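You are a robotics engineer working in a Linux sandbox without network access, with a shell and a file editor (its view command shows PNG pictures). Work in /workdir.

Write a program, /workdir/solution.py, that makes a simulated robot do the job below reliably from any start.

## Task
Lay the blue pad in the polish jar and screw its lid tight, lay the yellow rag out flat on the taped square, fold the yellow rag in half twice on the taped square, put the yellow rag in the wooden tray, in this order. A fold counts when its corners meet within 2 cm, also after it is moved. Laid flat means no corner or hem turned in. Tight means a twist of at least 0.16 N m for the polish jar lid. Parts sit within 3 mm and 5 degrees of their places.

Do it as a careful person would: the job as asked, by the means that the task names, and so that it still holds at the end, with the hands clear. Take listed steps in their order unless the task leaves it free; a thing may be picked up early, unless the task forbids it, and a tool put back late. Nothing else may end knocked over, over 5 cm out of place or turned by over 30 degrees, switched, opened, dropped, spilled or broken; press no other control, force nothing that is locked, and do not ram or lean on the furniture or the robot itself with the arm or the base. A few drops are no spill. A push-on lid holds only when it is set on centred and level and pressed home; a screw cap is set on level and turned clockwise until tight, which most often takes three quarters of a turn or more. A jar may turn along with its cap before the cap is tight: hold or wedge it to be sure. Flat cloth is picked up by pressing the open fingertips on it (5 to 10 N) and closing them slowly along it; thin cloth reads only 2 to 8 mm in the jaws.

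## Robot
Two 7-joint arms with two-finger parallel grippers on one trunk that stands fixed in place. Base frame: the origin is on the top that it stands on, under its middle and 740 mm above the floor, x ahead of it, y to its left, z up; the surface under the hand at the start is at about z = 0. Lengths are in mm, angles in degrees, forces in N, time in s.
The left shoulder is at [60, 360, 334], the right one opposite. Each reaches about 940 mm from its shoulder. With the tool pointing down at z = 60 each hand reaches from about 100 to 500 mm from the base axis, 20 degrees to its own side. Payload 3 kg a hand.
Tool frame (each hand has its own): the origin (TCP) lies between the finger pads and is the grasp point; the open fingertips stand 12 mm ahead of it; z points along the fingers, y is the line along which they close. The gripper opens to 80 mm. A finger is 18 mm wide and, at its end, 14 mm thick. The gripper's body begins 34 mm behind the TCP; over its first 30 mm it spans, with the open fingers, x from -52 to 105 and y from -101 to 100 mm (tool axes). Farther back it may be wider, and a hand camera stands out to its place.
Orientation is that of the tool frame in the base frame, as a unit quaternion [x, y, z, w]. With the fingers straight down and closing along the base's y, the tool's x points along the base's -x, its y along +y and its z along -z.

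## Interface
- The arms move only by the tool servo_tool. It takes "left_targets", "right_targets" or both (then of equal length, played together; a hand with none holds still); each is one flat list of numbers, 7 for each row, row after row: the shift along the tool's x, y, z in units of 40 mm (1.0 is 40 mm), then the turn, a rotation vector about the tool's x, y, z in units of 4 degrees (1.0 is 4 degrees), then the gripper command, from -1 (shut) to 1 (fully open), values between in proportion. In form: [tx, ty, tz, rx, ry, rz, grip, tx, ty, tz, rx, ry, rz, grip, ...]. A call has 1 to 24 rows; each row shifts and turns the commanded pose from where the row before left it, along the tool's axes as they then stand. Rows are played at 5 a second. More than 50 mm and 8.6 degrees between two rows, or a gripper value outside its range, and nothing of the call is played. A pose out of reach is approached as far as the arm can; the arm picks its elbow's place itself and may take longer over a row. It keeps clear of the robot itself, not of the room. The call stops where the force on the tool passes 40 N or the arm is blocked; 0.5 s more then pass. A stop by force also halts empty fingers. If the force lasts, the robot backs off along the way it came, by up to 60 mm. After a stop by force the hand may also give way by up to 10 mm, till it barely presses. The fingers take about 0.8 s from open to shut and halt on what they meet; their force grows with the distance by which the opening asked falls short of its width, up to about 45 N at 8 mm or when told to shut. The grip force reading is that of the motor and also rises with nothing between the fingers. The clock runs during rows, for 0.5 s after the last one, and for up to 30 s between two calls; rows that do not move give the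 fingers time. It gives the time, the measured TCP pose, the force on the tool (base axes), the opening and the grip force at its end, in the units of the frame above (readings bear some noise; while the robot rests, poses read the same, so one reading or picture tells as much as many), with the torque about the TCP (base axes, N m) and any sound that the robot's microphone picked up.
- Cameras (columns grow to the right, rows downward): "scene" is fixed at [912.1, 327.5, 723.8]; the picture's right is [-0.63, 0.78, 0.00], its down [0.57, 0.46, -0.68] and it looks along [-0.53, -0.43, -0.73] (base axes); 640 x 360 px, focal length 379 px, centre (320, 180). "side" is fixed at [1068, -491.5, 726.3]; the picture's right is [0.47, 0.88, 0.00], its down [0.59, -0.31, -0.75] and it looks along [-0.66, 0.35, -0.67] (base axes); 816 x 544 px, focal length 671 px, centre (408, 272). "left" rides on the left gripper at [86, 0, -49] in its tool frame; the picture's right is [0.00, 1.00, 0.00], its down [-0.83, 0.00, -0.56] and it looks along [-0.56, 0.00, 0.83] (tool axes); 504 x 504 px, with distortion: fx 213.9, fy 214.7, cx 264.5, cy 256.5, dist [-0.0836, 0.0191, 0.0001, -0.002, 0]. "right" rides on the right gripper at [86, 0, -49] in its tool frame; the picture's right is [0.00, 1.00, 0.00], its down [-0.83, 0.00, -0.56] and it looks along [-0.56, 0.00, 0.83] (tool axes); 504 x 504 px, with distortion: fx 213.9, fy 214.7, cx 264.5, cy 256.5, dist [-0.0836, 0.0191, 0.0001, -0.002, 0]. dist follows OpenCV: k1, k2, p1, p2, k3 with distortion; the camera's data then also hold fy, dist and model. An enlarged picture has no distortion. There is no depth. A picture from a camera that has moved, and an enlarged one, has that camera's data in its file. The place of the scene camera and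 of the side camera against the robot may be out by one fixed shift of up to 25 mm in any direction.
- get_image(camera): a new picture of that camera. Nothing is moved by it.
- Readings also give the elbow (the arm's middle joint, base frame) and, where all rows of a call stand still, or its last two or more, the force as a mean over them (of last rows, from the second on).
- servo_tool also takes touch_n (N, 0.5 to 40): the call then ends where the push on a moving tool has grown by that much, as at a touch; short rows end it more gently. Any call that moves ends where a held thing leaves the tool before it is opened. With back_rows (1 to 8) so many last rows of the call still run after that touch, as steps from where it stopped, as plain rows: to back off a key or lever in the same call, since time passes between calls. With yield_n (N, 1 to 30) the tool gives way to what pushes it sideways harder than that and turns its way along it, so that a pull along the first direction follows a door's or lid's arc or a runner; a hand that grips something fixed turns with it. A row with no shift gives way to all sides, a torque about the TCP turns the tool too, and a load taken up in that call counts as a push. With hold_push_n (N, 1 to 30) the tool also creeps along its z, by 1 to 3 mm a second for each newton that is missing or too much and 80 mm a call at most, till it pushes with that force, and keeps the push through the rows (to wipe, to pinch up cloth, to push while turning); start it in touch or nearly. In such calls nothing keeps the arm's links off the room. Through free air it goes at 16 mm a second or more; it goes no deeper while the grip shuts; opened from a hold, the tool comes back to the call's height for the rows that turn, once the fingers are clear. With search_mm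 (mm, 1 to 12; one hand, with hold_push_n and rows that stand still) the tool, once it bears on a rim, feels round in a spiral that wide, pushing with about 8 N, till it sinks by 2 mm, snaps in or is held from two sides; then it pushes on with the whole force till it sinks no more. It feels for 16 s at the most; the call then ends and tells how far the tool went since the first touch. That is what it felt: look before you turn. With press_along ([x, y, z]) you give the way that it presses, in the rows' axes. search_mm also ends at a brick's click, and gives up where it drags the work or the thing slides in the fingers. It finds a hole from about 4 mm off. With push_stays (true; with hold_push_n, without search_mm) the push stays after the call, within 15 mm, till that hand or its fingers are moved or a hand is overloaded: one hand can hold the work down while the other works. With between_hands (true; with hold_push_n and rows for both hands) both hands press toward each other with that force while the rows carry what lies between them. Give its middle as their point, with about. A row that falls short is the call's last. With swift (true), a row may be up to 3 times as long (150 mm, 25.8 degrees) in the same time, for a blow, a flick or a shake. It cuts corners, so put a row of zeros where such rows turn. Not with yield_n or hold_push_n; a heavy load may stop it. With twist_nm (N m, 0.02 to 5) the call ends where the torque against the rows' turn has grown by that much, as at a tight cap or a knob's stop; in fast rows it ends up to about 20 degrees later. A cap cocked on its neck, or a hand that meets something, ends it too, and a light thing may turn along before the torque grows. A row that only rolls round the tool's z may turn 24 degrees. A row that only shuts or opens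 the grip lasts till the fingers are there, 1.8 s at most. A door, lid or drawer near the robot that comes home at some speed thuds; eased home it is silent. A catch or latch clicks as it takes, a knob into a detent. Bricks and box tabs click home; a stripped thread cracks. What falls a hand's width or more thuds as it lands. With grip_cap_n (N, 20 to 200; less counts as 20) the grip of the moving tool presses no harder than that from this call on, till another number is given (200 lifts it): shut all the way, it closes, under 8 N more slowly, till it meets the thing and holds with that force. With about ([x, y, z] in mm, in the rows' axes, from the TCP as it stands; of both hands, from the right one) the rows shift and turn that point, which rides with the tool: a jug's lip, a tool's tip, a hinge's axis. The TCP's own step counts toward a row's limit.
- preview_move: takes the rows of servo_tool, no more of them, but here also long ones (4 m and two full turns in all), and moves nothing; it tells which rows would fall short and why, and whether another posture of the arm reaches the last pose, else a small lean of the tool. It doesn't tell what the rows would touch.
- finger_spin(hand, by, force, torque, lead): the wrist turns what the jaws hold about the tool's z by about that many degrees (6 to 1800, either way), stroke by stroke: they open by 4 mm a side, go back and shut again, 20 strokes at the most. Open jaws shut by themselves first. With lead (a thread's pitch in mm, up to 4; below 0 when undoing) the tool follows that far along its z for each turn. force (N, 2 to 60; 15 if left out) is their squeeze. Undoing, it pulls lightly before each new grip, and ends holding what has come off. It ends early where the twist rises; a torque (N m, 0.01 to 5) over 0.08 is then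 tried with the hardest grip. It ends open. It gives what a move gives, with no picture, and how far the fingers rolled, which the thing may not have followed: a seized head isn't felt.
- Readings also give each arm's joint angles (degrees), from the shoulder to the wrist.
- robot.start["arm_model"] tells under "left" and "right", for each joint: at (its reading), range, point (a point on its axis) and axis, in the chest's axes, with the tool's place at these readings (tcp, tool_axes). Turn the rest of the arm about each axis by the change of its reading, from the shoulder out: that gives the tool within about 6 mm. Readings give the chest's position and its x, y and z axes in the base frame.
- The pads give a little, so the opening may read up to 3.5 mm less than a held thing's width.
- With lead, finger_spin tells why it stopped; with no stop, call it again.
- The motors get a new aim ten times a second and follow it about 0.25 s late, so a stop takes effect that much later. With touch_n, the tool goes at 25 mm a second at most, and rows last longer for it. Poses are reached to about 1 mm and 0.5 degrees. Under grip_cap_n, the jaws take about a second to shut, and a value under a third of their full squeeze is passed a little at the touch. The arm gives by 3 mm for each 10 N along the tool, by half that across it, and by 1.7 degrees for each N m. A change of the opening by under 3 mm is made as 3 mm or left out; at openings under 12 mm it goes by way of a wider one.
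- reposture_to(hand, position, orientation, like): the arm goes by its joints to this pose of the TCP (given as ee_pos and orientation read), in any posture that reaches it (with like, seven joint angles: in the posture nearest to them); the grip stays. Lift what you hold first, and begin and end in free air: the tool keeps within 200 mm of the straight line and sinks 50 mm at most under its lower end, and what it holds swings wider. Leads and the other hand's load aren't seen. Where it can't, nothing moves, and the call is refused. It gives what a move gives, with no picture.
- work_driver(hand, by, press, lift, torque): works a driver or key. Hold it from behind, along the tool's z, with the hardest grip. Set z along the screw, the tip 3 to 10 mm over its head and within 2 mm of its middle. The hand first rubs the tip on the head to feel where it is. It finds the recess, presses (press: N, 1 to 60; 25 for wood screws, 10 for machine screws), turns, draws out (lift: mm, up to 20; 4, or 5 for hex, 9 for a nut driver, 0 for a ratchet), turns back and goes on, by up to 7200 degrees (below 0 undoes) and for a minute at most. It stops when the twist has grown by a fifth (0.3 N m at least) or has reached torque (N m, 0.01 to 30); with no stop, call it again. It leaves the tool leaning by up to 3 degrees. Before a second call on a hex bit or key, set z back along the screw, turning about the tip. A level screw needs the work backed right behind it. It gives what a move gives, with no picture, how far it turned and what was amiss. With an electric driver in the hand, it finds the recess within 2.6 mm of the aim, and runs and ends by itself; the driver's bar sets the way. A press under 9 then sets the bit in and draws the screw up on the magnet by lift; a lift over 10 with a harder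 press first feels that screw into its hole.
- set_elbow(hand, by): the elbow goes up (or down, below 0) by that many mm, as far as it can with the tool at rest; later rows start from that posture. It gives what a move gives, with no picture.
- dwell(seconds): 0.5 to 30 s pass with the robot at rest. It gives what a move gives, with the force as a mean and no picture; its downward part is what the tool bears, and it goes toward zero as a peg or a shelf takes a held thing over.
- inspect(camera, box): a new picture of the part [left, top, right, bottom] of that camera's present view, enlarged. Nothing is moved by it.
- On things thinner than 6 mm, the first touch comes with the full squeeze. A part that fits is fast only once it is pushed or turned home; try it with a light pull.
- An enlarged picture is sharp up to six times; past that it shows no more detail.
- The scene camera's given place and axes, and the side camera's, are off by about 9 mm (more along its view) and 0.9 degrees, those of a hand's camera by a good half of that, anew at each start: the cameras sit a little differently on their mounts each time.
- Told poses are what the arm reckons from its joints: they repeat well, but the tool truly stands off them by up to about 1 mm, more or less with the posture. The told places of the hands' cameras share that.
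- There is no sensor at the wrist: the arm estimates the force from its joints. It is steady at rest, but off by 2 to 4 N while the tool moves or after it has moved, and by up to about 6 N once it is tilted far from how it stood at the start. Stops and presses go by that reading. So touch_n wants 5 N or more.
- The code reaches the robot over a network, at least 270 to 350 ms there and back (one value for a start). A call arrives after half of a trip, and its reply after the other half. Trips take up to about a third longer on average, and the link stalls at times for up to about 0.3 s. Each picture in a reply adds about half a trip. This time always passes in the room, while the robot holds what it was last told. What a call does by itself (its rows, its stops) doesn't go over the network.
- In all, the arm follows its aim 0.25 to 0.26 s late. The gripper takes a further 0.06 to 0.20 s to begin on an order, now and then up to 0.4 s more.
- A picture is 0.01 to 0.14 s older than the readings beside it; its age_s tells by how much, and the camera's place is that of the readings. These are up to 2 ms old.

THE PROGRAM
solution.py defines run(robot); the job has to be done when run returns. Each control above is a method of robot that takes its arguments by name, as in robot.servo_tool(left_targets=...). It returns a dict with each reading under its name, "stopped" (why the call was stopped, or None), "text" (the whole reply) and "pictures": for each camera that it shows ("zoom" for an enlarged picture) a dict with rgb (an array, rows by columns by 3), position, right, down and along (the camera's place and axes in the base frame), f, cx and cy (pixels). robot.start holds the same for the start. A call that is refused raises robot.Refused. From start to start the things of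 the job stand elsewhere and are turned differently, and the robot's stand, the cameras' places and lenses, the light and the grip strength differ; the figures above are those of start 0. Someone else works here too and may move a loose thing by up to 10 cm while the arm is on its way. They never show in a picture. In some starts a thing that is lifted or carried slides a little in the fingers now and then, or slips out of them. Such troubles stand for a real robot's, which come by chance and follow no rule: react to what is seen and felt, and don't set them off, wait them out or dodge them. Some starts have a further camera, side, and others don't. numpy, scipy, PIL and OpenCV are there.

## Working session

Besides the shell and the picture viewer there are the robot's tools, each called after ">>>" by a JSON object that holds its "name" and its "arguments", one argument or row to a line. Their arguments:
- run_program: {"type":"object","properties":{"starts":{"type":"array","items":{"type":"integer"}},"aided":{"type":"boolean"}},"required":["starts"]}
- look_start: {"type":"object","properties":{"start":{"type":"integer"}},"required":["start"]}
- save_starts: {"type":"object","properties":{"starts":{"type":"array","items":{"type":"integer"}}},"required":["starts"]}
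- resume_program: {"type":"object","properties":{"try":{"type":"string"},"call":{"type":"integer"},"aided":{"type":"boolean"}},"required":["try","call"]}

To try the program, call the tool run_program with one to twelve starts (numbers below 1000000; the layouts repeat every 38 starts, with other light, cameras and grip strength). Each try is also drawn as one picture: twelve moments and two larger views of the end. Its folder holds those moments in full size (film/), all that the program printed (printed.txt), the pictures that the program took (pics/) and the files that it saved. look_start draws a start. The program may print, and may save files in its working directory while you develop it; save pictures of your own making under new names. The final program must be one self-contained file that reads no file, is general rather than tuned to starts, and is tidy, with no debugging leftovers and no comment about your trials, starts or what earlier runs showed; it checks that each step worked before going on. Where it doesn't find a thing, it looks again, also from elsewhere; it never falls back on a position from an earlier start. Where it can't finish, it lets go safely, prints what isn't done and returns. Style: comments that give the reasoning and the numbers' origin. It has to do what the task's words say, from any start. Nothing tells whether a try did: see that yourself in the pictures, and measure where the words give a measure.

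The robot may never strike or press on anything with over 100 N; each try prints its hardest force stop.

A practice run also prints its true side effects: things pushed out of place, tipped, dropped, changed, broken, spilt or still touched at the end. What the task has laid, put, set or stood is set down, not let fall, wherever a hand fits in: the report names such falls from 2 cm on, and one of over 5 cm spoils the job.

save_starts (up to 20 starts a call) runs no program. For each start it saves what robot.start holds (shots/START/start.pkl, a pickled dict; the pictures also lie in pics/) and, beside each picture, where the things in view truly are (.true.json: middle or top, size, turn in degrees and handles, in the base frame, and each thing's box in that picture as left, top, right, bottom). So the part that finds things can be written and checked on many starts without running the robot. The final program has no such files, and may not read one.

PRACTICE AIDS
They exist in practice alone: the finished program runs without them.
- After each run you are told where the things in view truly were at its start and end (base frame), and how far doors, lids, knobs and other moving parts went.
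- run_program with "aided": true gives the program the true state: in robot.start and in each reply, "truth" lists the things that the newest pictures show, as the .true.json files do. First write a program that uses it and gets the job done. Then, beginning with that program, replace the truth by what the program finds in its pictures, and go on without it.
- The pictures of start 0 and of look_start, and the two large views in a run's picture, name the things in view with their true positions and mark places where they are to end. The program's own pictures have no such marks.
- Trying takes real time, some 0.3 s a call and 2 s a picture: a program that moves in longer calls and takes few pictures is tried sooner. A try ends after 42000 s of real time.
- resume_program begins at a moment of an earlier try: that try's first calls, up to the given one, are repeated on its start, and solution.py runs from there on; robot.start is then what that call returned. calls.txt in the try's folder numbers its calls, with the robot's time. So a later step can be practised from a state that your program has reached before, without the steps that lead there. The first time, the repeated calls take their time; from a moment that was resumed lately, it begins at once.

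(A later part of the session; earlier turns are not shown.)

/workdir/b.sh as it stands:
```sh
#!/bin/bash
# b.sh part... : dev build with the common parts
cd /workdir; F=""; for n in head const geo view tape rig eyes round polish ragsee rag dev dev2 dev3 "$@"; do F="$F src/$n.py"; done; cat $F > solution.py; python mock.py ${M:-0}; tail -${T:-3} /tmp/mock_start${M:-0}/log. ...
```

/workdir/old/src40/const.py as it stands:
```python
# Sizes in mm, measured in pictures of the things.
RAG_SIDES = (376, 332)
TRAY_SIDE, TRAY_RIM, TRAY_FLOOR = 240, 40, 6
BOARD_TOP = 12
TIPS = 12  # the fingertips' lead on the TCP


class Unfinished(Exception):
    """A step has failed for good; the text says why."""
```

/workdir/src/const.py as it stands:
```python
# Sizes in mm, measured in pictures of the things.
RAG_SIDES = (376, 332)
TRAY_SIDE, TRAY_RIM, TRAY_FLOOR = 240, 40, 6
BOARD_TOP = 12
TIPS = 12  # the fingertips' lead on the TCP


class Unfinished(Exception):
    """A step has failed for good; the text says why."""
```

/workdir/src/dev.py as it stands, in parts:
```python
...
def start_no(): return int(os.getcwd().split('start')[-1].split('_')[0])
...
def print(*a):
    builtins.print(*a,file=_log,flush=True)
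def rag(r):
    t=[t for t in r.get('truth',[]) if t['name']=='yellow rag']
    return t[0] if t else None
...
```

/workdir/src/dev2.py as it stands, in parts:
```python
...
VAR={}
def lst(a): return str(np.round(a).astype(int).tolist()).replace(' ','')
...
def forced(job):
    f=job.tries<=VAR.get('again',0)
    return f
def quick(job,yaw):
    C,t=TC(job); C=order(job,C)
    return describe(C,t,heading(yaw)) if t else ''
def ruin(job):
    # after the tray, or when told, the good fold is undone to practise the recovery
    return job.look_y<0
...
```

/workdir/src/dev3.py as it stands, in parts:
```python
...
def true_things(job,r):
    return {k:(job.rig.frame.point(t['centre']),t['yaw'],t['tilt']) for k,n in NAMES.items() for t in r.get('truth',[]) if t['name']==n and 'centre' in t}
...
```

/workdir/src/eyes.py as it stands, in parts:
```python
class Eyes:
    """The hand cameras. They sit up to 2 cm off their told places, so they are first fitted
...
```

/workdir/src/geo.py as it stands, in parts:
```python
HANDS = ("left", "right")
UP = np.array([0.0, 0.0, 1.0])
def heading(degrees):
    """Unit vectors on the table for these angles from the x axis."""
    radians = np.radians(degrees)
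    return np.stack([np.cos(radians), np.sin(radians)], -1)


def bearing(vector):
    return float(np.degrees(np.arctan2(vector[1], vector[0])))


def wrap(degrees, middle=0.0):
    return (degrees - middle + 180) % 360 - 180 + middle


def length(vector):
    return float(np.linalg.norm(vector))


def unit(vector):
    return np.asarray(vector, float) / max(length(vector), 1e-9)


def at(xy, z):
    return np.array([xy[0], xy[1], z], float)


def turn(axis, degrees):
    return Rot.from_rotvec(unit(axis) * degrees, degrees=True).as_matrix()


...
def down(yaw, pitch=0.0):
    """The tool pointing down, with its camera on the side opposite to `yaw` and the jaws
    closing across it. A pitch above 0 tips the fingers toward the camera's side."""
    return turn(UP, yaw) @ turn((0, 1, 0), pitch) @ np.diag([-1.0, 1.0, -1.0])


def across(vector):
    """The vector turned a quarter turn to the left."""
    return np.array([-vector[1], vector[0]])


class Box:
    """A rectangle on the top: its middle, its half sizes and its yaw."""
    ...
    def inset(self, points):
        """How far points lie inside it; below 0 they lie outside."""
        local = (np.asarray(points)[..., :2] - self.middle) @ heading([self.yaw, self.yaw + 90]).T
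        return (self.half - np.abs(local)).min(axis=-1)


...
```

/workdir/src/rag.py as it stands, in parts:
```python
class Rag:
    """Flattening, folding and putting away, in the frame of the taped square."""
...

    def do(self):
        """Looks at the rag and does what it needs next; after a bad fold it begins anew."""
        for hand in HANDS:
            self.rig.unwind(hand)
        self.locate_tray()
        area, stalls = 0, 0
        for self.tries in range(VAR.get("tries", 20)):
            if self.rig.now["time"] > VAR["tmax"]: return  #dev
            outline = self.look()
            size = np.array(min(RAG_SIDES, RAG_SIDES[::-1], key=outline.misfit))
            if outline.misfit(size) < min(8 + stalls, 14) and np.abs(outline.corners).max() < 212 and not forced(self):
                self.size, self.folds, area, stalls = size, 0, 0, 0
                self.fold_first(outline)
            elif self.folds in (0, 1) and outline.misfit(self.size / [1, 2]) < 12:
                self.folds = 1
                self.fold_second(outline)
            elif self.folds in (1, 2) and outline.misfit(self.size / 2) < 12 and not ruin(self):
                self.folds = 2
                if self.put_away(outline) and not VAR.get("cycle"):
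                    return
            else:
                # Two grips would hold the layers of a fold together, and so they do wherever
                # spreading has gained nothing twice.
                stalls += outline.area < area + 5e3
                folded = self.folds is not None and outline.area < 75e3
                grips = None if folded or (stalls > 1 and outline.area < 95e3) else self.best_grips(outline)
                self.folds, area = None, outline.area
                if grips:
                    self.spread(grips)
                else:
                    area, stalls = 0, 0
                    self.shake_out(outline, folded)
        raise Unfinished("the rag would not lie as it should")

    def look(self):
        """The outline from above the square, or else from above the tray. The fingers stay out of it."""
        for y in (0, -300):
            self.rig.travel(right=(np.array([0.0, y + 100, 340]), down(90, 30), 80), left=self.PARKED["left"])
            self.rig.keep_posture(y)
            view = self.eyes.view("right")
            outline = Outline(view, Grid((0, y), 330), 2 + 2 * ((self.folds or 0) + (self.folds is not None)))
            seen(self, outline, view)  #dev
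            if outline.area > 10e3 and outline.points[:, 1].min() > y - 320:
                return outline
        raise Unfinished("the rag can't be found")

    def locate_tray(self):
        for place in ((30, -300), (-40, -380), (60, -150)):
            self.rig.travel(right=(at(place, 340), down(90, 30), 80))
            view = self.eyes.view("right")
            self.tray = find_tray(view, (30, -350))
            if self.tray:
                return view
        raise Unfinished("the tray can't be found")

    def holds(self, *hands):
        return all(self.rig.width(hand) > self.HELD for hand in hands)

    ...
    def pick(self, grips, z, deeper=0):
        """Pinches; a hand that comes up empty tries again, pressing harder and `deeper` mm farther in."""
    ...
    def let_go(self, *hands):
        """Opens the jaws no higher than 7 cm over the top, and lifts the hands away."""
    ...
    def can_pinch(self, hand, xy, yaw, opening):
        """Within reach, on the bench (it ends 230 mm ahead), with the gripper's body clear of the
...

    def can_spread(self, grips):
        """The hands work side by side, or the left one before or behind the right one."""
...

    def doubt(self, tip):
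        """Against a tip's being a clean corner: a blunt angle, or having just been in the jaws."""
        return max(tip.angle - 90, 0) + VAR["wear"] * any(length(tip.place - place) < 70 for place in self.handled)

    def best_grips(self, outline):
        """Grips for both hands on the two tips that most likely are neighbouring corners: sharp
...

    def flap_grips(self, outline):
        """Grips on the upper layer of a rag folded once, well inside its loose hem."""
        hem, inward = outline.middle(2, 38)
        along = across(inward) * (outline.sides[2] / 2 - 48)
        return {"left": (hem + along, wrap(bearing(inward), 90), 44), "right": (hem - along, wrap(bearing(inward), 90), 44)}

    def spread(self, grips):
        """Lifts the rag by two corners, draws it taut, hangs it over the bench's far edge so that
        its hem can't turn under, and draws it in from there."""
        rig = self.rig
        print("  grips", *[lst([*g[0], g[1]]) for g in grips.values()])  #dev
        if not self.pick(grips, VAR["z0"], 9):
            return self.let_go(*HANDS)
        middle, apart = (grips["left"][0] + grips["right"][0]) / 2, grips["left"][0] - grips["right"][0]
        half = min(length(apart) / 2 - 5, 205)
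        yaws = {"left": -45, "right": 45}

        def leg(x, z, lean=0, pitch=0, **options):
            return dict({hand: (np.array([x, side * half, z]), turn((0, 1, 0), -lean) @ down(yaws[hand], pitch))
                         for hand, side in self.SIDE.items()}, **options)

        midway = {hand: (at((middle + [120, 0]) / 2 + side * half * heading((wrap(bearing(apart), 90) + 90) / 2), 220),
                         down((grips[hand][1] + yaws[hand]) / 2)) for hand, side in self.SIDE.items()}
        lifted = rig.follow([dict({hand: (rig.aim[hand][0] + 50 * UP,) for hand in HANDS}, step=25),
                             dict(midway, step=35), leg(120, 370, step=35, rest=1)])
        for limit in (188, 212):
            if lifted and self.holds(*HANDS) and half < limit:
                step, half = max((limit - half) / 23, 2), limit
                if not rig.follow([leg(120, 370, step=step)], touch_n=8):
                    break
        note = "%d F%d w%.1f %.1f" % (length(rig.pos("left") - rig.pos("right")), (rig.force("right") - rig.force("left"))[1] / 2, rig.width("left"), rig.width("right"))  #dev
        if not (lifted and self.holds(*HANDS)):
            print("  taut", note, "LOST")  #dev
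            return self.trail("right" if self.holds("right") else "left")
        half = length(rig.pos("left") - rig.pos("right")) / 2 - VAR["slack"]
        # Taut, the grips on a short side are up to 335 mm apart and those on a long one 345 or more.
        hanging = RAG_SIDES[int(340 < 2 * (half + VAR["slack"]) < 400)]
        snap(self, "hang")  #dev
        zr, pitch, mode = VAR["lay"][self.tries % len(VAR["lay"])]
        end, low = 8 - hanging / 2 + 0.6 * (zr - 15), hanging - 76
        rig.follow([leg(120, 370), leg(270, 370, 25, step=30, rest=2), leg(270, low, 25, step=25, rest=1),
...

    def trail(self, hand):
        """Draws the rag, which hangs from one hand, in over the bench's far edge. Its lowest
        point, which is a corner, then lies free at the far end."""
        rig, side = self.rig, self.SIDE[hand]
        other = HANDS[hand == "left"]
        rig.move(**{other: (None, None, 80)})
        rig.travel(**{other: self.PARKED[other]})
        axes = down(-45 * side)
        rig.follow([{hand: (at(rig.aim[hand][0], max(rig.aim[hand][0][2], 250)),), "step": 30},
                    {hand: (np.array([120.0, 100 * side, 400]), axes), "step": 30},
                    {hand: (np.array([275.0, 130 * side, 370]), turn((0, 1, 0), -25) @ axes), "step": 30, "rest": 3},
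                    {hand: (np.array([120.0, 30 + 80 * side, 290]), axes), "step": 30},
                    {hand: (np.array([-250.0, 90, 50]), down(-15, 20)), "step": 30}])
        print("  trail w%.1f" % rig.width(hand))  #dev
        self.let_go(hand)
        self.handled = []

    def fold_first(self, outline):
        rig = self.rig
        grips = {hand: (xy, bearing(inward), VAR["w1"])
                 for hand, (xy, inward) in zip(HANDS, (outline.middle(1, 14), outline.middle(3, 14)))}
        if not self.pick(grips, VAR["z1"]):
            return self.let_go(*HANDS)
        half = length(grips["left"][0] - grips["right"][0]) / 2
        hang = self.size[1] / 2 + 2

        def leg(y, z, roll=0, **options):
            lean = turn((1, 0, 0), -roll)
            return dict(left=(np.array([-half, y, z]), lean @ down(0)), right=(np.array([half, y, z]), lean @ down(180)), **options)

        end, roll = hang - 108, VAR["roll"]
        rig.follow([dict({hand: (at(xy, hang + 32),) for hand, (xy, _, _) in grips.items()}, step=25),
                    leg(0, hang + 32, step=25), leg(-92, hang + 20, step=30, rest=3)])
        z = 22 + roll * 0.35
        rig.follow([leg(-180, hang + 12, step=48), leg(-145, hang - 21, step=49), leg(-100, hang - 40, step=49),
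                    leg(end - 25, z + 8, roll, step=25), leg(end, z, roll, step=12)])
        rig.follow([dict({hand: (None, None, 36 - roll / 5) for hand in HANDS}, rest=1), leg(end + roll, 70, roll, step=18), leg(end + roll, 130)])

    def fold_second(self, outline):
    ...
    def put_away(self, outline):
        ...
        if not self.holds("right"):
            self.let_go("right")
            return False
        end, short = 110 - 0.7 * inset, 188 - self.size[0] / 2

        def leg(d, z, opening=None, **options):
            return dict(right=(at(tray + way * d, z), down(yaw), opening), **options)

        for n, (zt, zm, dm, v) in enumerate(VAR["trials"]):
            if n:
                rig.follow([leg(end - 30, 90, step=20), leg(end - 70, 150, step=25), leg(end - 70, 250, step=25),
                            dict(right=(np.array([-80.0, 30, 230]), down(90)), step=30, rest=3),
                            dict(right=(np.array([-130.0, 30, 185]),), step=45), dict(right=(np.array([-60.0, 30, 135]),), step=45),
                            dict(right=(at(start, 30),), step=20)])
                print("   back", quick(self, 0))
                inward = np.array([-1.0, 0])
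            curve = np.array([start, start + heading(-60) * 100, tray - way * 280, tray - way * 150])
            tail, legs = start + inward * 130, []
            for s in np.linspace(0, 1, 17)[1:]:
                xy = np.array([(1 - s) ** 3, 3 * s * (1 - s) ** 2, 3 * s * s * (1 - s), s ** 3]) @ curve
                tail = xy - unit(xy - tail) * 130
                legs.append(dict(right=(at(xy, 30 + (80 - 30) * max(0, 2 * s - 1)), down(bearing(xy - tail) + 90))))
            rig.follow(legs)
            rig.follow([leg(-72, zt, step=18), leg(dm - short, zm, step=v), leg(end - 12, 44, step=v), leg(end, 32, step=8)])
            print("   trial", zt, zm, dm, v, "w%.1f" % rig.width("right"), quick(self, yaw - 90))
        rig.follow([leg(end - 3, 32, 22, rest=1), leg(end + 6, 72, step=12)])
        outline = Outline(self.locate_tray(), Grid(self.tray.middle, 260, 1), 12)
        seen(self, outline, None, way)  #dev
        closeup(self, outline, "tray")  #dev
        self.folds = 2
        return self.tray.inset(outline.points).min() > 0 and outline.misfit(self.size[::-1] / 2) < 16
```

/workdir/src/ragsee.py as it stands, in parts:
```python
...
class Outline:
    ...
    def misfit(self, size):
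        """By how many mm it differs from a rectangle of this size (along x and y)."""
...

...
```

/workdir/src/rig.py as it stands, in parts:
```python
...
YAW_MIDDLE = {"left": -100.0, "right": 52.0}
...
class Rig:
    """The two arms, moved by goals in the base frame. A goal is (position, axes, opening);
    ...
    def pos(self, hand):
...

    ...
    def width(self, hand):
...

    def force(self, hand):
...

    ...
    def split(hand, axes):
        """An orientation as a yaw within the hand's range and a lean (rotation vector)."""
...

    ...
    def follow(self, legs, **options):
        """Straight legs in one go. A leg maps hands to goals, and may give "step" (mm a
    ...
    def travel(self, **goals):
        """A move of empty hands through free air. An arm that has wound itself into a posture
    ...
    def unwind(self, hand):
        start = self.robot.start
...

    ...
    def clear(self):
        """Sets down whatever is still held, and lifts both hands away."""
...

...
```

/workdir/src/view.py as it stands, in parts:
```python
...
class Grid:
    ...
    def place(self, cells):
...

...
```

```bash
cd /workdir; python - <<'E'
s=open('src/rag.py').read()
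s=s.replace('max(tip.angle - 90, 0) + VAR["wear"]','max(tip.angle - 100, 0) + VAR["wear"]')
a=s.index('    def do(self):'); b=s.index('    def look(self):')
s=s[:a]+'''    def do(self):
        """Looks at the rag and does what it needs next; after a bad fold it begins anew."""
        for hand in HANDS:
            self.rig.unwind(hand)
        self.locate_tray()
        area, stalls = 0, 0
        for self.tries in range(VAR.get("tries", 40)):
            outline = self.look()
            if self.rig.now["time"] > VAR["tmax"]: return  #dev
            size = np.array(min(RAG_SIDES, RAG_SIDES[::-1], key=outline.misfit))
            half = outline.misfit(self.size / [1, 2]) if self.folds in (0, 1) else np.inf
            if outline.misfit(size) < min(7 + stalls, 12) and np.abs(outline.corners).max() < 212 and not forced(self):
                self.size, self.folds, area, stalls = size, 0, 0, 0
                self.fold_first(outline)
            elif half < 7.5 and not VAR.get("unfold"):
                self.folds = 1
                self.fold_second(outline)
            elif self.folds in (1, 2) and outline.misfit(self.size / 2 + 3) < 10 and not ruin(self):
                self.folds = 2
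                if self.put_away(outline) and not VAR.get("cycle"):
                    return
            else:
                # Grips on its tips would hold the layers of a fold together, and so they do
                # wherever spreading has gained nothing three times.
                stalls += outline.area < area + 5e3
                folded = self.folds is not None and outline.area < 75e3
                stuck = folded or (stalls > 2 and outline.area < 95e3)
                grips = self.flap_grips(outline) if half < 50 else None if stuck else self.best_grips(outline)
                self.folds, area = None, outline.area
                if grips and self.can_spread(grips):
                    self.spread(grips)
                else:
                    area, stalls = 0, 0
                    self.shake_out(outline, folded)
        raise Unfinished("the rag would not lie as it should")

'''+s[b:]
a=s.index('    def flap_grips'); b=s.index('    def trail')
s=s[:a]+'''    def flap_grips(self, outline):
        """Grips on the upper layer of a rag folded once, well inside its loose hem."""
        hem, inward = outline.middle(2, VAR["fi"])
        along = across(inward) * (outline.sides[2] / 2 - 48)
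        return {"left": (hem + along, bearing(inward) - VAR["fy"], 44), "right": (hem - along, bearing(inward) + VAR["fy"], 44)}

    def spread(self, grips):
        """Lifts the rag by two corners, draws it taut, hangs it over the bench's far edge so that
        its hem can't turn under, and draws it in from there."""
        rig = self.rig
        print("  grips", *[lst([*g[0], g[1]]) for g in grips.values()])  #dev
        if not self.pick(grips, VAR["z0"], 9):
            return self.let_go(*HANDS)
        middle, apart = (grips["left"][0] + grips["right"][0]) / 2, grips["left"][0] - grips["right"][0]
        half = min(length(apart) / 2 - 5, 188)
        yaws = {"left": -45, "right": 45}

        def leg(x, z, lean=0, pitch=0, slack=0, **options):
            return dict({hand: (np.array([x, side * (half - slack), z]), turn((0, 1, 0), -lean) @ down(yaws[hand], pitch))
                         for hand, side in self.SIDE.items()}, **options)

        midway = {hand: (at((middle + [120, 0]) / 2 + side * half * heading((wrap(bearing(apart), 90) + 90) / 2), 220),
                         down((grips[hand][1] + yaws[hand]) / 2)) for hand, side in self.SIDE.items()}
        lifted = rig.follow([dict({hand: (rig.aim[hand][0] + 50 * UP,) for hand in HANDS}, step=25),
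                             dict(midway, step=35), leg(120, 370, step=35, rest=1)])
        while lifted and self.holds(*HANDS) and half < 198:
            half = min(half + 46, 198)
            if not rig.follow([leg(120, 370, step=2)], touch_n=8):
                break
        note = "%d F%d w%.1f %.1f" % (length(rig.pos("left") - rig.pos("right")), (rig.force("right") - rig.force("left"))[1] / 2, rig.width("left"), rig.width("right"))  #dev
        if not (lifted and self.holds(*HANDS)):
            print("  taut", note, "LOST")  #dev
            return self.trail("right" if self.holds("right") else "left")
        # Taut, the grips on a short side are up to 338 mm apart, those on a long one up to 385;
        # from grips that are farther apart the rag hangs doubled.
        taut = length(rig.pos("left") - rig.pos("right"))
        hanging = RAG_SIDES[0] if taut < 340 else RAG_SIDES[1] if taut < 390 else 280
        half = min(taut / 2 - 3, 188)
        zr, slack = VAR["lay"][self.tries % len(VAR["lay"])]
        end, low = 8 - hanging / 2 + 0.6 * (zr - 15), hanging - 76
        rig.follow([leg(120, 370), leg(270, 370, 25, step=30, rest=2), leg(270, low, 25, step=25, rest=1),
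                    leg(160, low - 10, step=25), leg(end + 22, zr + 20, 0, 28, slack, step=30), leg(end, zr, 0, 28, slack, step=10)])
        print("  taut", note, "> %.1f %.1f" % (rig.width("left"), rig.width("right")), "lay", zr, slack)  #dev
        self.let_go(*HANDS)

    def shake_out(self, outline, folded):
        """Lifts the rag by its top layer near one tip, or by its middle, so that it falls open."""
        # The loose corners of a fold lie to the near right; the other tips are creases.
        tips = sorted(outline.tips(), key=lambda tip: tip.place.sum() if folded else self.doubt(tip))
        places = [(tip.place + inset * tip.inward, tip.inward) for inset in (36, 70) for tip in tips]
        for xy, inward in places + [(outline.centre, (1, 0))]:
            for hand in HANDS[::-1]:
                yaw = wrap(2 * bearing(inward), 2 * YAW_MIDDLE[hand]) / 2
                if self.can_pinch(hand, xy, yaw, 44):
                    print("  shake", hand, lst(xy))  #dev
                    if hand == "left":
                        self.rig.travel(right=self.PARKED["right"])
                    if self.pick({hand: (xy, yaw, 44)}, 13 + (2 + TRAY_FLOOR) * (self.tray.inset(xy) > 0)):
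                        return self.trail(hand)
                    return self.let_go(hand)

'''+s[b:]
s=s.replace('''        for n, (zt, zm, dm, v) in enumerate(VAR["trials"]):
            if n:
                rig.follow([leg(end - 30, 90, step=20), leg(end - 70, 150, step=25), leg(end - 70, 250, step=25),
                            dict(right=(np.array([-80.0, 30, 230]), down(90)), step=30, rest=3),
                            dict(right=(np.array([-130.0, 30, 185]),), step=45), dict(right=(np.array([-60.0, 30, 135]),), step=45),
                            dict(right=(at(start, 30),), step=20)])
                print("   back", quick(self, 0))
                inward = np.array([-1.0, 0])
            curve = np.array([start, start + heading(-60) * 100, tray - way * 280, tray - way * 150])
            tail, legs = start + inward * 130, []
            for s in np.linspace(0, 1, 17)[1:]:
                xy = np.array([(1 - s) ** 3, 3 * s * (1 - s) ** 2, 3 * s * s * (1 - s), s ** 3]) @ curve
                tail = xy - unit(xy - tail) * 130
                legs.append(dict(right=(at(xy, 30 + (80 - 30) * max(0, 2 * s - 1)), down(bearing(xy - tail) + 90))))
            rig.follow(legs)
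            rig.follow([leg(-72, zt, step=18), leg(dm - short, zm, step=v), leg(end - 12, 44, step=v), leg(end, 32, step=8)])
            print("   trial", zt, zm, dm, v, "w%.1f" % rig.width("right"), quick(self, yaw - 90))
''','''        curve = np.array([start, start + heading(-60) * 100, tray - way * 280, tray - way * 150])
        tail, legs = start + inward * 130, []
        for s in np.linspace(0, 1, 17)[1:]:
            xy = np.array([(1 - s) ** 3, 3 * s * (1 - s) ** 2, 3 * s * s * (1 - s), s ** 3]) @ curve
            tail = xy - unit(xy - tail) * 130
            legs.append(dict(right=(at(xy, 30 + 50 * max(0, 2 * s - 1)), down(bearing(xy - tail) + 90))))
        rig.follow(legs)
        rig.follow([leg(-72, 102, step=18), leg(24 - short, 107, step=24), leg(end - 12, 44, step=24), leg(end, 32, step=8)])
''')
s=s.replace('VAR["w1"])','VAR["w1"][self.tries % len(VAR["w1"])])').replace('''        half = length(grips["left"][0] - grips["right"][0]) / 2
        hang = self.size[1] / 2 + 2''','''        print("  w1", grips["left"][2])  #dev
        half = length(grips["left"][0] - grips["right"][0]) / 2
        hang = self.size[1] / 2 + 2''')
open('src/rag.py','w').write(s)
s=open('src/const.py').read().replace('(376, 332)','(372, 334)'); open('src/const.py','w').write(s)
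E
cat > src/m32.py <<'E'
STARTS=[38,39,40,41,42,45,46,47,49,51,64,70]
def main(robot):
    k=STARTS.index(start_no()) if start_no() in STARTS else 0
    L=[(66,4),(66,8),(50,6)]
    VAR.update(w1=[(38,),(46,),(54,)][k%3],roll=(0,30)[k//6],fi=(24,38)[k%2],fy=(0,45)[k//2%2],over=(4,16)[k//3%2],w0=58,z0=12.8,z1=12.7,wear=14,again=0,lay=L[k%3:]+L[:k%3],tries=30,tmax=480,unfold=1)
    print('VAR',*['%s=%s'%x for x in VAR.items()])
    g=Rig(robot); e=Eyes(g)
    if 'mock' in os.getcwd(): return mock_run(g,e)
    T=true_things(type('J',(),dict(rig=g)),robot.start); r=Rag(g,e,T['jar'][0]); r.do()
def mock_run(g,e):
    r=Rag(g,e,at((0,300),63)); r.tries=0; r.tray=Box((30,-350),120,5); globals()['find_tray']=lambda *a:Box((30,-350),120,5)
    o=r.look(); r.spread(r.best_grips(o)); r.spread(r.flap_grips(o)); r.shake_out(o,True); r.fold_first(o); r.fold_second(o); r.put_away(o); VAR['tries']=3; VAR['tmax']=1e4
    try: r.do()
    except Unfinished as x: print(x)
    g.clear(); print('END')
E
./b.sh m32; grep -n "grips" /tmp/mock_start0/log.txt
```

```text
mock ok 124 calls 326 s
  taut 396 F0 w3.0 3.0 > 3.0 3.0 lay 50 6
the rag would not lie as it should
END
4:  grips [157,173,-136] [-158,174,-45]
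7:  grips [-118,-158,90] [118,-158,90]
21:  grips [155,171,-137] [-155,171,-41]
26:  grips [157,173,-136] [-158,174,-45]
31:  grips [157,173,-136] [-158,174,-45]
```

```bash
cd /workdir; sed -i 's/fi=(24,38)\[k%2\],fy=(0,45)\[k\/\/2%2\]/fi=(28,40)[k%2],fy=45/' src/m32.py; sed -i 's|outline.sides\[2\] / 2 - 48|outline.sides[2] / 2 - VAR["fi"] - 4|' src/rag.py; ./b.sh m32; grep -n "grips" /tmp/mock_start0/log.txt | head -2
```

```text
mock ok 121 calls 313 s
  taut 396 F0 w3.0 3.0 > 3.0 3.0 lay 50 6
the rag would not lie as it should
END
4:  grips [157,173,-136] [-158,174,-45]
7:  grips [-134,-154,45] [134,-154,135]
```

>>> {"name": "run_program", "arguments": {
  "starts": [38,39,40,41,42,45,46,47,49,51,64,70],
  "aided": true
}}

```text
start 38: the program ran to its end; ended at 505 s after 167 calls; force stops 1, the hardest at 40 N; side effects: none; picture: runs/041_start38/film.png
truly, at the start (base frame, mm): polish jar middle [467.0, 188.0, 38.0], turned 161.0 degrees; blue polish pad middle [542.0, 163.0, 20.0], turned 161.0 degrees; polish jar lid middle [649.0, 168.0, 16.0], turned 90.0 degrees; yellow rag middle [472.0, -135.0, 19.0], its own corners [[579.0, -167.0, 1.0], [546.0, -86.0, 1.0], [496.0, -42.0, 24.0], [334.0, -226.0, 2.0]], 29% lying open; taped square top [480.0, -140.0, 0.0], turned 90.0 degrees; wooden tray top [545.0, -499.0, 6.0], turned 83.0 degrees; polish board middle [542.0, 163.0, 6.0], turned 161.0 degrees; wooden tray middle [545.0, -499.0, 20.0], turned 83.0 degrees
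truly, at the end (base frame, mm): polish jar middle [467.0, 188.0, 38.0], turned 161.0 degrees; blue polish pad middle [542.0, 163.0, 20.0], turned 161.0 degrees; polish jar lid middle [649.0, 168.0, 16.0], turned 90.0 degrees; yellow rag middle [431.0, -34.0, 10.0], its own corners [[521.0, -79.0, 24.0], [513.0, -7.0, 1.0], [496.0, -22.0, 3.0], [190.0, -50.0, 5.0]], 40% lying open; taped square top [480.0, -140.0, 0.0], turned 90.0 degrees; wooden tray top [545.0, -499.0, 6.0], turned 83.0 degrees; polish board middle [542.0, 163.0, 6.0], turned 161.0 degrees

start 39: the program ran to its end; ended at 515 s after 164 calls; force stops 0; side effects: none; picture: runs/041_start39/film.png
truly, at the start (base frame, mm): polish jar middle [427.0, 193.0, 38.0], turned 164.0 degrees; blue polish pad middle [635.0, 179.0, 15.0], turned 50.0 degrees; polish jar lid middle [605.0, 108.0, 15.0], turned 114.0 degrees; yellow rag middle [472.0, -135.0, 19.0], its own corners [[579.0, -167.0, 1.0], [546.0, -86.0, 1.0], [496.0, -42.0, 24.0], [334.0, -226.0, 2.0]], 29% lying open; taped square top [480.0, -140.0, 0.0], turned 90.0 degrees; wooden tray top [479.0, -508.0, 6.0], turned 102.0 degrees; polish board middle [504.0, 171.0, 6.0], turned 164.0 degrees; wooden tray middle [479.0, -508.0, 20.0], turned 102.0 degrees
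truly, at the end (base frame, mm): polish jar middle [427.0, 193.0, 38.0], turned 164.0 degrees; blue polish pad middle [635.0, 179.0, 15.0], turned 50.0 degrees; polish jar lid middle [638.0, 96.0, 7.0], turned 119.0 degrees; yellow rag middle [495.0, -155.0, 2.0], its own corners [[295.0, -292.0, 3.0], [318.0, 18.0, 8.0], [695.0, -4.0, 4.0], [658.0, -329.0, 16.0]], 97% lying open; taped square top [480.0, -140.0, 0.0], turned 90.0 degrees; wooden tray top [479.0, -508.0, 6.0], turned 102.0 degrees; polish board middle [504.0, 171.0, 6.0], turned 164.0 degrees

start 40: the program ran to its end; ended at 507 s after 169 calls; force stops 0; side effects: none; picture: runs/041_start40/film.png
truly, at the start (base frame, mm): polish jar middle [461.0, 175.0, 38.0], turned 174.0 degrees; blue polish pad middle [541.0, 166.0, 20.0], turned 174.0 degrees; polish jar lid middle [622.0, 178.0, 19.0], turned -51.0 degrees; yellow rag middle [472.0, -135.0, 19.0], its own corners [[579.0, -167.0, 1.0], [546.0, -86.0, 1.0], [496.0, -42.0, 24.0], [334.0, -226.0, 2.0]], 29% lying open; taped square top [480.0, -140.0, 0.0], turned 90.0 degrees; wooden tray top [473.0, -491.0, 6.0], turned 90.0 degrees; polish board middle [541.0, 166.0, 6.0], turned 174.0 degrees; wooden tray middle [473.0, -491.0, 20.0], turned 90.0 degrees
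truly, at the end (base frame, mm): polish jar middle [461.0, 175.0, 38.0], turned 174.0 degrees; blue polish pad middle [541.0, 166.0, 20.0], turned 174.0 degrees; polish jar lid middle [622.0, 178.0, 19.0], turned -51.0 degrees; yellow rag middle [466.0, -160.0, 2.0], its own corners [[284.0, -325.0, 1.0], [607.0, -350.0, 1.0], [644.0, 20.0, 1.0], [307.0, 23.0, 1.0]], 95% lying open; taped square top [480.0, -140.0, 0.0], turned 90.0 degrees; wooden tray top [473.0, -491.0, 6.0], turned 90.0 degrees; polish board middle [541.0, 166.0, 6.0], turned 174.0 degrees

start 41: the program ran to its end; ended at 502 s after 166 calls; force stops 2, the hardest at 40 N; side effects: none; picture: runs/041_start41/film.png
truly, at the start (base frame, mm): polish jar middle [451.0, 167.0, 38.0], turned 174.0 degrees; blue polish pad middle [530.0, 159.0, 20.0], turned 174.0 degrees; polish jar lid middle [632.0, 188.0, 16.0], turned -35.0 degrees; yellow rag middle [472.0, -135.0, 19.0], its own corners [[579.0, -167.0, 1.0], [546.0, -86.0, 1.0], [496.0, -42.0, 24.0], [334.0, -226.0, 2.0]], 29% lying open; taped square top [480.0, -140.0, 0.0], turned 90.0 degrees; wooden tray top [524.0, -503.0, 6.0], turned 92.0 degrees; polish board middle [530.0, 159.0, 6.0], turned 174.0 degrees; wooden tray middle [524.0, -503.0, 20.0], turned 92.0 degrees
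truly, at the end (base frame, mm): polish jar middle [451.0, 167.0, 38.0], turned 174.0 degrees; blue polish pad middle [530.0, 159.0, 20.0], turned 174.0 degrees; polish jar lid middle [632.0, 188.0, 16.0], turned -35.0 degrees; yellow rag middle [448.0, -183.0, 4.0], its own corners [[390.0, -5.0, 9.0], [631.0, -32.0, 1.0], [584.0, -284.0, 1.0], [323.0, -265.0, 22.0]], 73% lying open; taped square top [480.0, -140.0, 0.0], turned 90.0 degrees; wooden tray top [524.0, -503.0, 6.0], turned 92.0 degrees; polish board middle [530.0, 159.0, 6.0], turned 174.0 degrees

start 42: the program ran to its end; ended at 508 s after 162 calls; force stops 0; side effects: none; picture: runs/041_start42/film.png
truly, at the start (base frame, mm): polish jar middle [424.0, 187.0, 38.0], turned 173.0 degrees; blue polish pad middle [504.0, 177.0, 20.0], turned 173.0 degrees; polish jar lid middle [605.0, 199.0, 17.0], turned -16.0 degrees; yellow rag middle [472.0, -135.0, 19.0], its own corners [[579.0, -167.0, 1.0], [546.0, -86.0, 1.0], [496.0, -42.0, 24.0], [334.0, -226.0, 2.0]], 29% lying open; taped square top [480.0, -140.0, 0.0], turned 90.0 degrees; wooden tray top [534.0, -507.0, 6.0], turned 85.0 degrees; polish board middle [504.0, 177.0, 6.0], turned 173.0 degrees; wooden tray middle [534.0, -507.0, 20.0], turned 85.0 degrees
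truly, at the end (base frame, mm): polish jar middle [424.0, 187.0, 38.0], turned 173.0 degrees; blue polish pad middle [504.0, 177.0, 20.0], turned 173.0 degrees; polish jar lid middle [605.0, 199.0, 17.0], turned -16.0 degrees; yellow rag middle [361.0, -92.0, 11.0], its own corners [[380.0, -195.0, 7.0], [179.0, -36.0, 1.0], [201.0, -39.0, 1.0], [386.0, -192.0, 2.0]], 35% lying open; taped square top [480.0, -140.0, 0.0], turned 90.0 degrees; wooden tray top [534.0, -507.0, 6.0], turned 85.0 degrees; polish board middle [504.0, 177.0, 6.0], turned 173.0 degrees

start 45: the program ran to its end; ended at 510 s after 156 calls; force stops 0; side effects: none; picture: runs/041_start45/film.png
truly, at the start (base frame, mm): polish jar middle [433.0, 179.0, 38.0], turned 180.0 degrees; blue polish pad middle [513.0, 178.0, 20.0], turned 180.0 degrees; polish jar lid middle [633.0, 178.0, 18.0], turned -163.0 degrees; yellow rag middle [472.0, -135.0, 19.0], its own corners [[579.0, -167.0, 1.0], [546.0, -86.0, 1.0], [496.0, -42.0, 24.0], [334.0, -226.0, 2.0]], 29% lying open; taped square top [480.0, -140.0, 0.0], turned 90.0 degrees; wooden tray top [570.0, -493.0, 6.0], turned 87.0 degrees; polish board middle [513.0, 178.0, 6.0], turned 180.0 degrees; wooden tray middle [570.0, -493.0, 20.0], turned 87.0 degrees
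truly, at the end (base frame, mm): polish jar middle [433.0, 179.0, 38.0], turned 180.0 degrees; blue polish pad middle [513.0, 178.0, 20.0], turned 180.0 degrees; polish jar lid middle [633.0, 178.0, 18.0], turned -163.0 degrees; yellow rag middle [419.0, -133.0, 2.0], its own corners [[566.0, 68.0, 1.0], [239.0, 33.0, 1.0], [267.0, -325.0, 7.0], [599.0, -308.0, 1.0]], 97% lying open; taped square top [480.0, -140.0, 0.0], turned 90.0 degrees; wooden tray top [570.0, -493.0, 6.0], turned 87.0 degrees; polish board middle [513.0, 178.0, 6.0], turned 180.0 degrees

start 46: the program ran to its end; ended at 502 s after 159 calls; force stops 0; side effects: none; picture: runs/041_start46/film.png
truly, at the start (base frame, mm): polish jar middle [427.0, 191.0, 38.0], turned 173.0 degrees; blue polish pad middle [506.0, 181.0, 20.0], turned 173.0 degrees; polish jar lid middle [618.0, 124.0, 14.0], turned 142.0 degrees; yellow rag middle [472.0, -135.0, 19.0], its own corners [[579.0, -167.0, 1.0], [546.0, -86.0, 1.0], [496.0, -42.0, 24.0], [334.0, -226.0, 2.0]], 29% lying open; taped square top [480.0, -140.0, 0.0], turned 90.0 degrees; wooden tray top [561.0, -490.0, 6.0], turned 86.0 degrees; polish board middle [506.0, 181.0, 6.0], turned 173.0 degrees; wooden tray middle [561.0, -490.0, 20.0], turned 86.0 degrees
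truly, at the end (base frame, mm): polish jar middle [427.0, 191.0, 38.0], turned 173.0 degrees; blue polish pad middle [506.0, 181.0, 20.0], turned 173.0 degrees; polish jar lid middle [618.0, 124.0, 14.0], turned 142.0 degrees; yellow rag middle [401.0, -175.0, 9.0], its own corners [[294.0, -326.0, 3.0], [470.0, -106.0, 6.0], [310.0, 35.0, 1.0], [264.0, -292.0, 1.0]], 53% lying open; taped square top [480.0, -140.0, 0.0], turned 90.0 degrees; wooden tray top [561.0, -490.0, 6.0], turned 86.0 degrees; polish board middle [506.0, 181.0, 6.0], turned 173.0 degrees

start 47: the program ran to its end; ended at 494 s after 152 calls; force stops 0; side effects: none; picture: runs/041_start47/film.png
truly, at the start (base frame, mm): polish jar middle [483.0, 136.0, 38.0], turned 166.0 degrees; blue polish pad middle [561.0, 116.0, 20.0], turned 166.0 degrees; polish jar lid middle [617.0, 62.0, 19.0], turned -118.0 degrees; yellow rag middle [472.0, -185.0, 19.0], its own corners [[579.0, -217.0, 1.0], [546.0, -136.0, 1.0], [496.0, -92.0, 24.0], [334.0, -276.0, 2.0]], 29% lying open; taped square top [480.0, -190.0, 0.0], turned 90.0 degrees; wooden tray top [489.0, -533.0, 6.0], turned 89.0 degrees; polish board middle [561.0, 116.0, 6.0], turned 166.0 degrees; wooden tray middle [489.0, -533.0, 20.0], turned 89.0 degrees
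truly, at the end (base frame, mm): polish jar middle [483.0, 136.0, 38.0], turned 166.0 degrees; blue polish pad middle [561.0, 116.0, 20.0], turned 166.0 degrees; polish jar lid middle [617.0, 62.0, 19.0], turned -118.0 degrees; yellow rag middle [479.0, -193.0, 2.0], its own corners [[309.0, -281.0, 1.0], [646.0, -279.0, 1.0], [648.0, -284.0, 7.0], [315.0, -284.0, 4.0]], 53% lying open; taped square top [480.0, -190.0, 0.0], turned 90.0 degrees; wooden tray top [489.0, -533.0, 6.0], turned 89.0 degrees; polish board middle [561.0, 116.0, 6.0], turned 166.0 degrees

start 49: the program ran to its end; ended at 498 s after 160 calls; force stops 0; side effects: none; picture: runs/041_start49/film.png
truly, at the start (base frame, mm): polish jar middle [447.0, 170.0, 38.0], turned 173.0 degrees; blue polish pad middle [527.0, 161.0, 20.0], turned 173.0 degrees; polish jar lid middle [599.0, 118.0, 19.0], turned 31.0 degrees; yellow rag middle [422.0, -135.0, 19.0], its own corners [[529.0, -167.0, 1.0], [496.0, -86.0, 1.0], [446.0, -42.0, 24.0], [284.0, -226.0, 2.0]], 29% lying open; taped square top [430.0, -140.0, 0.0], turned 90.0 degrees; wooden tray top [515.0, -494.0, 6.0], turned 86.0 degrees; polish board middle [527.0, 161.0, 6.0], turned 173.0 degrees; wooden tray middle [515.0, -494.0, 20.0], turned 86.0 degrees
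truly, at the end (base frame, mm): polish jar middle [447.0, 170.0, 38.0], turned 173.0 degrees; blue polish pad middle [527.0, 161.0, 20.0], turned 173.0 degrees; polish jar lid middle [599.0, 118.0, 19.0], turned 31.0 degrees; yellow rag middle [417.0, -154.0, 2.0], its own corners [[585.0, -275.0, 3.0], [251.0, -274.0, 17.0], [250.0, 27.0, 11.0], [584.0, 25.0, 1.0]], 90% lying open; taped square top [430.0, -140.0, 0.0], turned 90.0 degrees; wooden tray top [515.0, -494.0, 6.0], turned 86.0 degrees; polish board middle [527.0, 161.0, 6.0], turned 173.0 degrees

start 51: the program ran to its end; ended at 490 s after 169 calls; force stops 0; side effects: none; picture: runs/041_start51/film.png
truly, at the start (base frame, mm): polish jar middle [629.0, 94.0, 33.0], turned 82.0 degrees; blue polish pad middle [534.0, 183.0, 20.0], turned 163.0 degrees; polish jar lid middle [662.0, 181.0, 14.0], turned -101.0 degrees; yellow rag middle [472.0, -135.0, 19.0], its own corners [[579.0, -167.0, 1.0], [546.0, -86.0, 1.0], [496.0, -42.0, 24.0], [334.0, -226.0, 2.0]], 29% lying open; taped square top [480.0, -140.0, 0.0], turned 90.0 degrees; wooden tray top [498.0, -505.0, 6.0], turned 80.0 degrees; polish board middle [534.0, 183.0, 6.0], turned 163.0 degrees; wooden tray middle [498.0, -505.0, 20.0], turned 80.0 degrees
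truly, at the end (base frame, mm): polish jar middle [623.0, 92.0, 32.0], turned 81.0 degrees; blue polish pad middle [534.0, 183.0, 20.0], turned 163.0 degrees; polish jar lid middle [662.0, 182.0, 14.0], turned -101.0 degrees; yellow rag middle [475.0, -113.0, 6.0], its own corners [[225.0, -36.0, 11.0], [456.0, -254.0, 1.0], [706.0, -161.0, 3.0], [569.0, -166.0, 1.0]], 43% lying open; taped square top [480.0, -140.0, 0.0], turned 90.0 degrees; wooden tray top [498.0, -505.0, 6.0], turned 80.0 degrees; polish board middle [534.0, 183.0, 6.0], turned 163.0 degrees

start 64: the program ran to its end; ended at 538 s after 162 calls; force stops 0; side effects: none; picture: runs/041_start64/film.png
truly, at the start (base frame, mm): polish jar middle [460.0, 150.0, 38.0], turned -180.0 degrees; blue polish pad middle [606.0, 103.0, 17.0], turned -132.0 degrees; polish jar lid middle [646.0, 195.0, 15.0], turned 137.0 degrees; yellow rag middle [472.0, -135.0, 19.0], its own corners [[579.0, -167.0, 1.0], [546.0, -86.0, 1.0], [496.0, -42.0, 24.0], [334.0, -226.0, 2.0]], 29% lying open; taped square top [480.0, -140.0, 0.0], turned 90.0 degrees; wooden tray top [504.0, -506.0, 6.0], turned 93.0 degrees; polish board middle [540.0, 150.0, 6.0], turned -180.0 degrees; wooden tray middle [504.0, -506.0, 20.0], turned 93.0 degrees
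truly, at the end (base frame, mm): polish jar middle [460.0, 150.0, 38.0], turned -180.0 degrees; blue polish pad middle [606.0, 103.0, 17.0], turned -132.0 degrees; polish jar lid middle [646.0, 195.0, 15.0], turned 137.0 degrees; yellow rag middle [481.0, -154.0, 2.0], its own corners [[642.0, -235.0, 16.0], [331.0, -258.0, 2.0], [325.0, -255.0, 1.0], [644.0, -236.0, 2.0]], 48% lying open; taped square top [480.0, -140.0, 0.0], turned 90.0 degrees; wooden tray top [504.0, -506.0, 6.0], turned 93.0 degrees; polish board middle [540.0, 150.0, 6.0], turned -180.0 degrees

start 70: the program ran to its end; ended at 513 s after 174 calls; force stops 0; side effects: none; picture: runs/041_start70/film.png
truly, at the start (base frame, mm): polish jar middle [495.0, 133.0, 38.0], turned 177.0 degrees; blue polish pad middle [575.0, 128.0, 20.0], turned 177.0 degrees; polish jar lid middle [652.0, 77.0, 17.0], turned -32.0 degrees; yellow rag middle [472.0, -185.0, 19.0], its own corners [[579.0, -217.0, 1.0], [546.0, -136.0, 1.0], [496.0, -92.0, 24.0], [334.0, -276.0, 2.0]], 29% lying open; taped square top [480.0, -190.0, 0.0], turned 90.0 degrees; wooden tray top [515.0, -547.0, 6.0], turned 83.0 degrees; wooden tray middle [515.0, -547.0, 20.0], turned 83.0 degrees; polish board middle [575.0, 128.0, 6.0], turned 177.0 degrees
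truly, at the end (base frame, mm): polish jar middle [495.0, 133.0, 38.0], turned 177.0 degrees; blue polish pad middle [575.0, 128.0, 20.0], turned 177.0 degrees; polish jar lid middle [652.0, 77.0, 17.0], turned -32.0 degrees; yellow rag middle [441.0, -216.0, 15.0], its own corners [[402.0, -397.0, 1.0], [407.0, -293.0, 1.0], [395.0, 10.0, 16.0], [446.0, -246.0, 1.0]], 27% lying open; taped square top [480.0, -190.0, 0.0], turned 90.0 degrees; wooden tray top [515.0, -547.0, 6.0], turned 83.0 degrees; polish board middle [575.0, 128.0, 6.0], turned 177.0 degrees
```

```bash
cd /workdir; cat > sp.py <<'E'
# one token for each step
import sys,re,json,numpy as np
def steps(run,s):
    L=[l.strip() for l in open(f'runs/{run}_start{s}/log.txt')]; out=[]; cur=None
    for l in L:
        if l.startswith('SEEN'):
            m=re.match(r'SEEN t(\d+) (\S+) s(\d+) A(\d+)\S* \| ?(.*)',l); st=dict(t=int(m[1]),sides=json.loads(m[2]),s=int(m[3]),A=int(m[4]),truth=m[5])
            if cur: cur['after']=st; out.append(cur)
            cur=dict(before=st,lines=[])
        elif cur: cur['lines'].append(l)
    return out
def state(st):
    t=st['truth']
    if t.startswith('F'): return 'F%s/s%d/z%d'%(t.split()[-1].lstrip('0'),st['s'],max(json.loads(re.search(r'z(\S+)',t)[1])))
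    if t.startswith('H'): return 'H%d/s%d'%(max(np.hypot(*json.loads(x)) for x in re.findall(r'\[\S+\]',t)),st['s'])
    if t.startswith('Q'): return 'Q%s/s%d'%(re.search(r'max (\d+)',t)[1],st['s'])
    return 'C%d'%st['A']
def action(c):
    T=' | '.join(c['lines']); g=re.search(r'grips (\S+) (\S+)',T); a=''
    if g:
        l,r=map(np.array,map(json.loads,g.groups()))
        a='flap' if c['before']['truth'].startswith('H') and 'cost' not in T else 'x' if c['before']['A']<95 else 'far' if min(l[0],r[0])>60 else 'near' if max(l[0],r[0])<-60 else 'L' if min(l[1],r[1])>60 else 'R' if max(l[1],r[1])<-60 else 'x'
        t=re.search(r'taut (\d+)',T); a+=t[1] if t else '-'
        y=re.search(r'lay (\d+) (\d+)',T)
        if y: a+='(%s,%s)'%y.groups()
    elif 'shake' in T: a='shake'
    elif '| G ' in T: a='fold2'
    elif 'w1' in T: a='fold1:'+re.search(r'w1 (\d+)',T)[1]
    else: a='?'
    if 'LOST' in T: a+='LOST'
    if 'w0.0' in T: a+='*'*len(re.findall(r'pinch[^|]*w0.0',T))
    if 'limit at' in T: a+='!F'
    if 'other arm' in T: a+='!arm'
    elif 'out of reach' in T: a+='!reach'
    return a
if __name__=='__main__':
    import glob
    for run in sys.argv[1:]:
        for s in sorted(int(f.split('start')[1]) for f in glob.glob(f'runs/{run}_start*')):
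            print(s,*['%s>%s'%(action(c),state(c['after'])) for c in steps(run,s)])
E
python sp.py 041
```

```text
38 x277(66,4)*>F.96/s9/z8 R-!arm>F.96/s9/z8 L369(50,6)>F1.00/s4/z3 fold1:38>H3/s2 flap261(66,8)!arm>F.99/s7/z1 L338LOST>C41 x355(66,4)>F.96/s30/z7 L388(66,8)!F>F.90/s8/z14 far358(50,6)>F.98/s7/z18 fold1:38>H10/s10 flap352LOST*>C49
39 x299(66,8)>F.91/s38/z29 far306(50,6)*>C105 far331(66,4)>F1.00/s4/z6 fold1:46>H9/s5 flap296(50,6)**>F.86/s20/z5 far371(66,4)>F.99/s6/z16 fold1:46>H29/s4 flap256(50,6)*!arm>C103 R344(66,4)*>F1.00/s7/z20 L301(66,8)*>F.97/s8/z16
40 x319(50,6)>F.98/s6/z2 fold1:54>H11/s5 flap300(66,8)*>F.99/s8/z4 R-!arm>F.99/s8/z4 L302LOST>C44 x363(66,8)>F.95/s38/z18 far380(50,6)>F.98/s11/z24 L304LOST>C58 shake>C56 x349(50,6)>C99 x351(66,4)*!reach>F.95/s9/z1
41 x303(66,4)>F.98/s10/z14 R368(66,8)>F.99/s6/z3 fold1:38*>H8/s3 shake!F>C53 x366(66,8)>F.93/s31/z8 R316(50,6)>F1.00/s6/z13 fold1:38>H7/s4 flap281(66,8)**>C72 x313(50,6)>C92 x307(66,4)*>C104 far331(66,8)>C91
42 x301(66,8)>F.96/s6/z30 R375(50,6)>F1.00/s5/z6 fold1:46*>H7/s3 flap269(66,8)*!arm>C61 x394(50,6)>C84 x367(66,4)>F.96/s9/z11 L310(66,8)>F.99/s9/z8 L371(50,6)>F.98/s3/z10 fold1:46>H5/s4 flap265(66,8)*!arm>C63 shake>H22/s55
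45 x299(50,6)>F.96/s7/z32 R375(66,4)>F1.00/s4/z6 fold1:54*>H8/s4 flap230LOST*!arm>C48 x356(66,4)>C96 L310(66,8)>F.98/s7/z2 L372(50,6)>F.98/s8/z2 R327(66,4)>F.99/s6/z3 fold1:54>H6/s5 flap284(50,6)>F.97/s11/z7
46 x301(66,4)>F.98/s7/z7 R369(66,8)>F1.00/s5/z2 fold1:38>H6/s12 flap396(66,4)>C43 shake>C45 x393(50,6)>C33 x393(66,4)>C41 x311(66,8)>F.97/s20/z9 L360(50,6)>F1.00/s4/z7 fold1:38*>H20/s12 flap272(66,8)*>C66
47 x302(66,8)>F1.00/s5/z4 fold1:46>H24/s13 flap286(66,4)*>C64 x376(66,8)*>F.99/s5/z8 L329(50,6)>F.99/s4/z9 fold1:46>H3/s4 flap274(66,8)*>F.92/s12/z10 L317(50,6)>F.97/s8/z8 L369(66,4)>F1.00/s5/z9 fold1:46>H6/s3
49 x394LOST>C47 x391(66,4)>C91 x341(66,8)>F.98/s8/z12 far371(50,6)>F.88/s20/z28 far349(66,4)*>C103 shake>C55 x381(50,6)>F.92/s15/z22 L332(66,4)>F.89/s7/z22 far330(66,8)>F.91/s4/z11 L329(50,6)>F.90/s4/z17
51 x292(66,4)>F.97/s12/z14 R366(66,8)>F.98/s7/z4 near362(50,6)>F.98/s6/z3 near-***!reach>F.98/s6/z3 R309(66,8)>F1.00/s3/z5 R369(50,6)>F1.00/s3/z2 fold1:38>H6/s11 shake>C28 x386(50,6)>C83 x290(66,4)>C87 x308LOST*>C51
64 x301(66,8)>F.99/s5/z10 R373(50,6)>F1.00/s5/z3 fold1:46>H13/s11 flap270(66,8)*>C63 x401(50,6)>C86 x342(66,4)**>C100 L264(66,8)!arm>C103 L370(50,6)>F1.00/s4/z7 fold1:46>H3/s3 flap-**!arm>H6/s10
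70 x395LOST>C32 x352LOST>C38 x396(66,8)>C67 x386(50,6)>C104 near369(66,4)*>C98 near374(66,8)>C101 R-!arm>C101 near375(66,4)>C99 near340(66,8)**!reach>C90 shake>C39 x400(66,4)>C31
```

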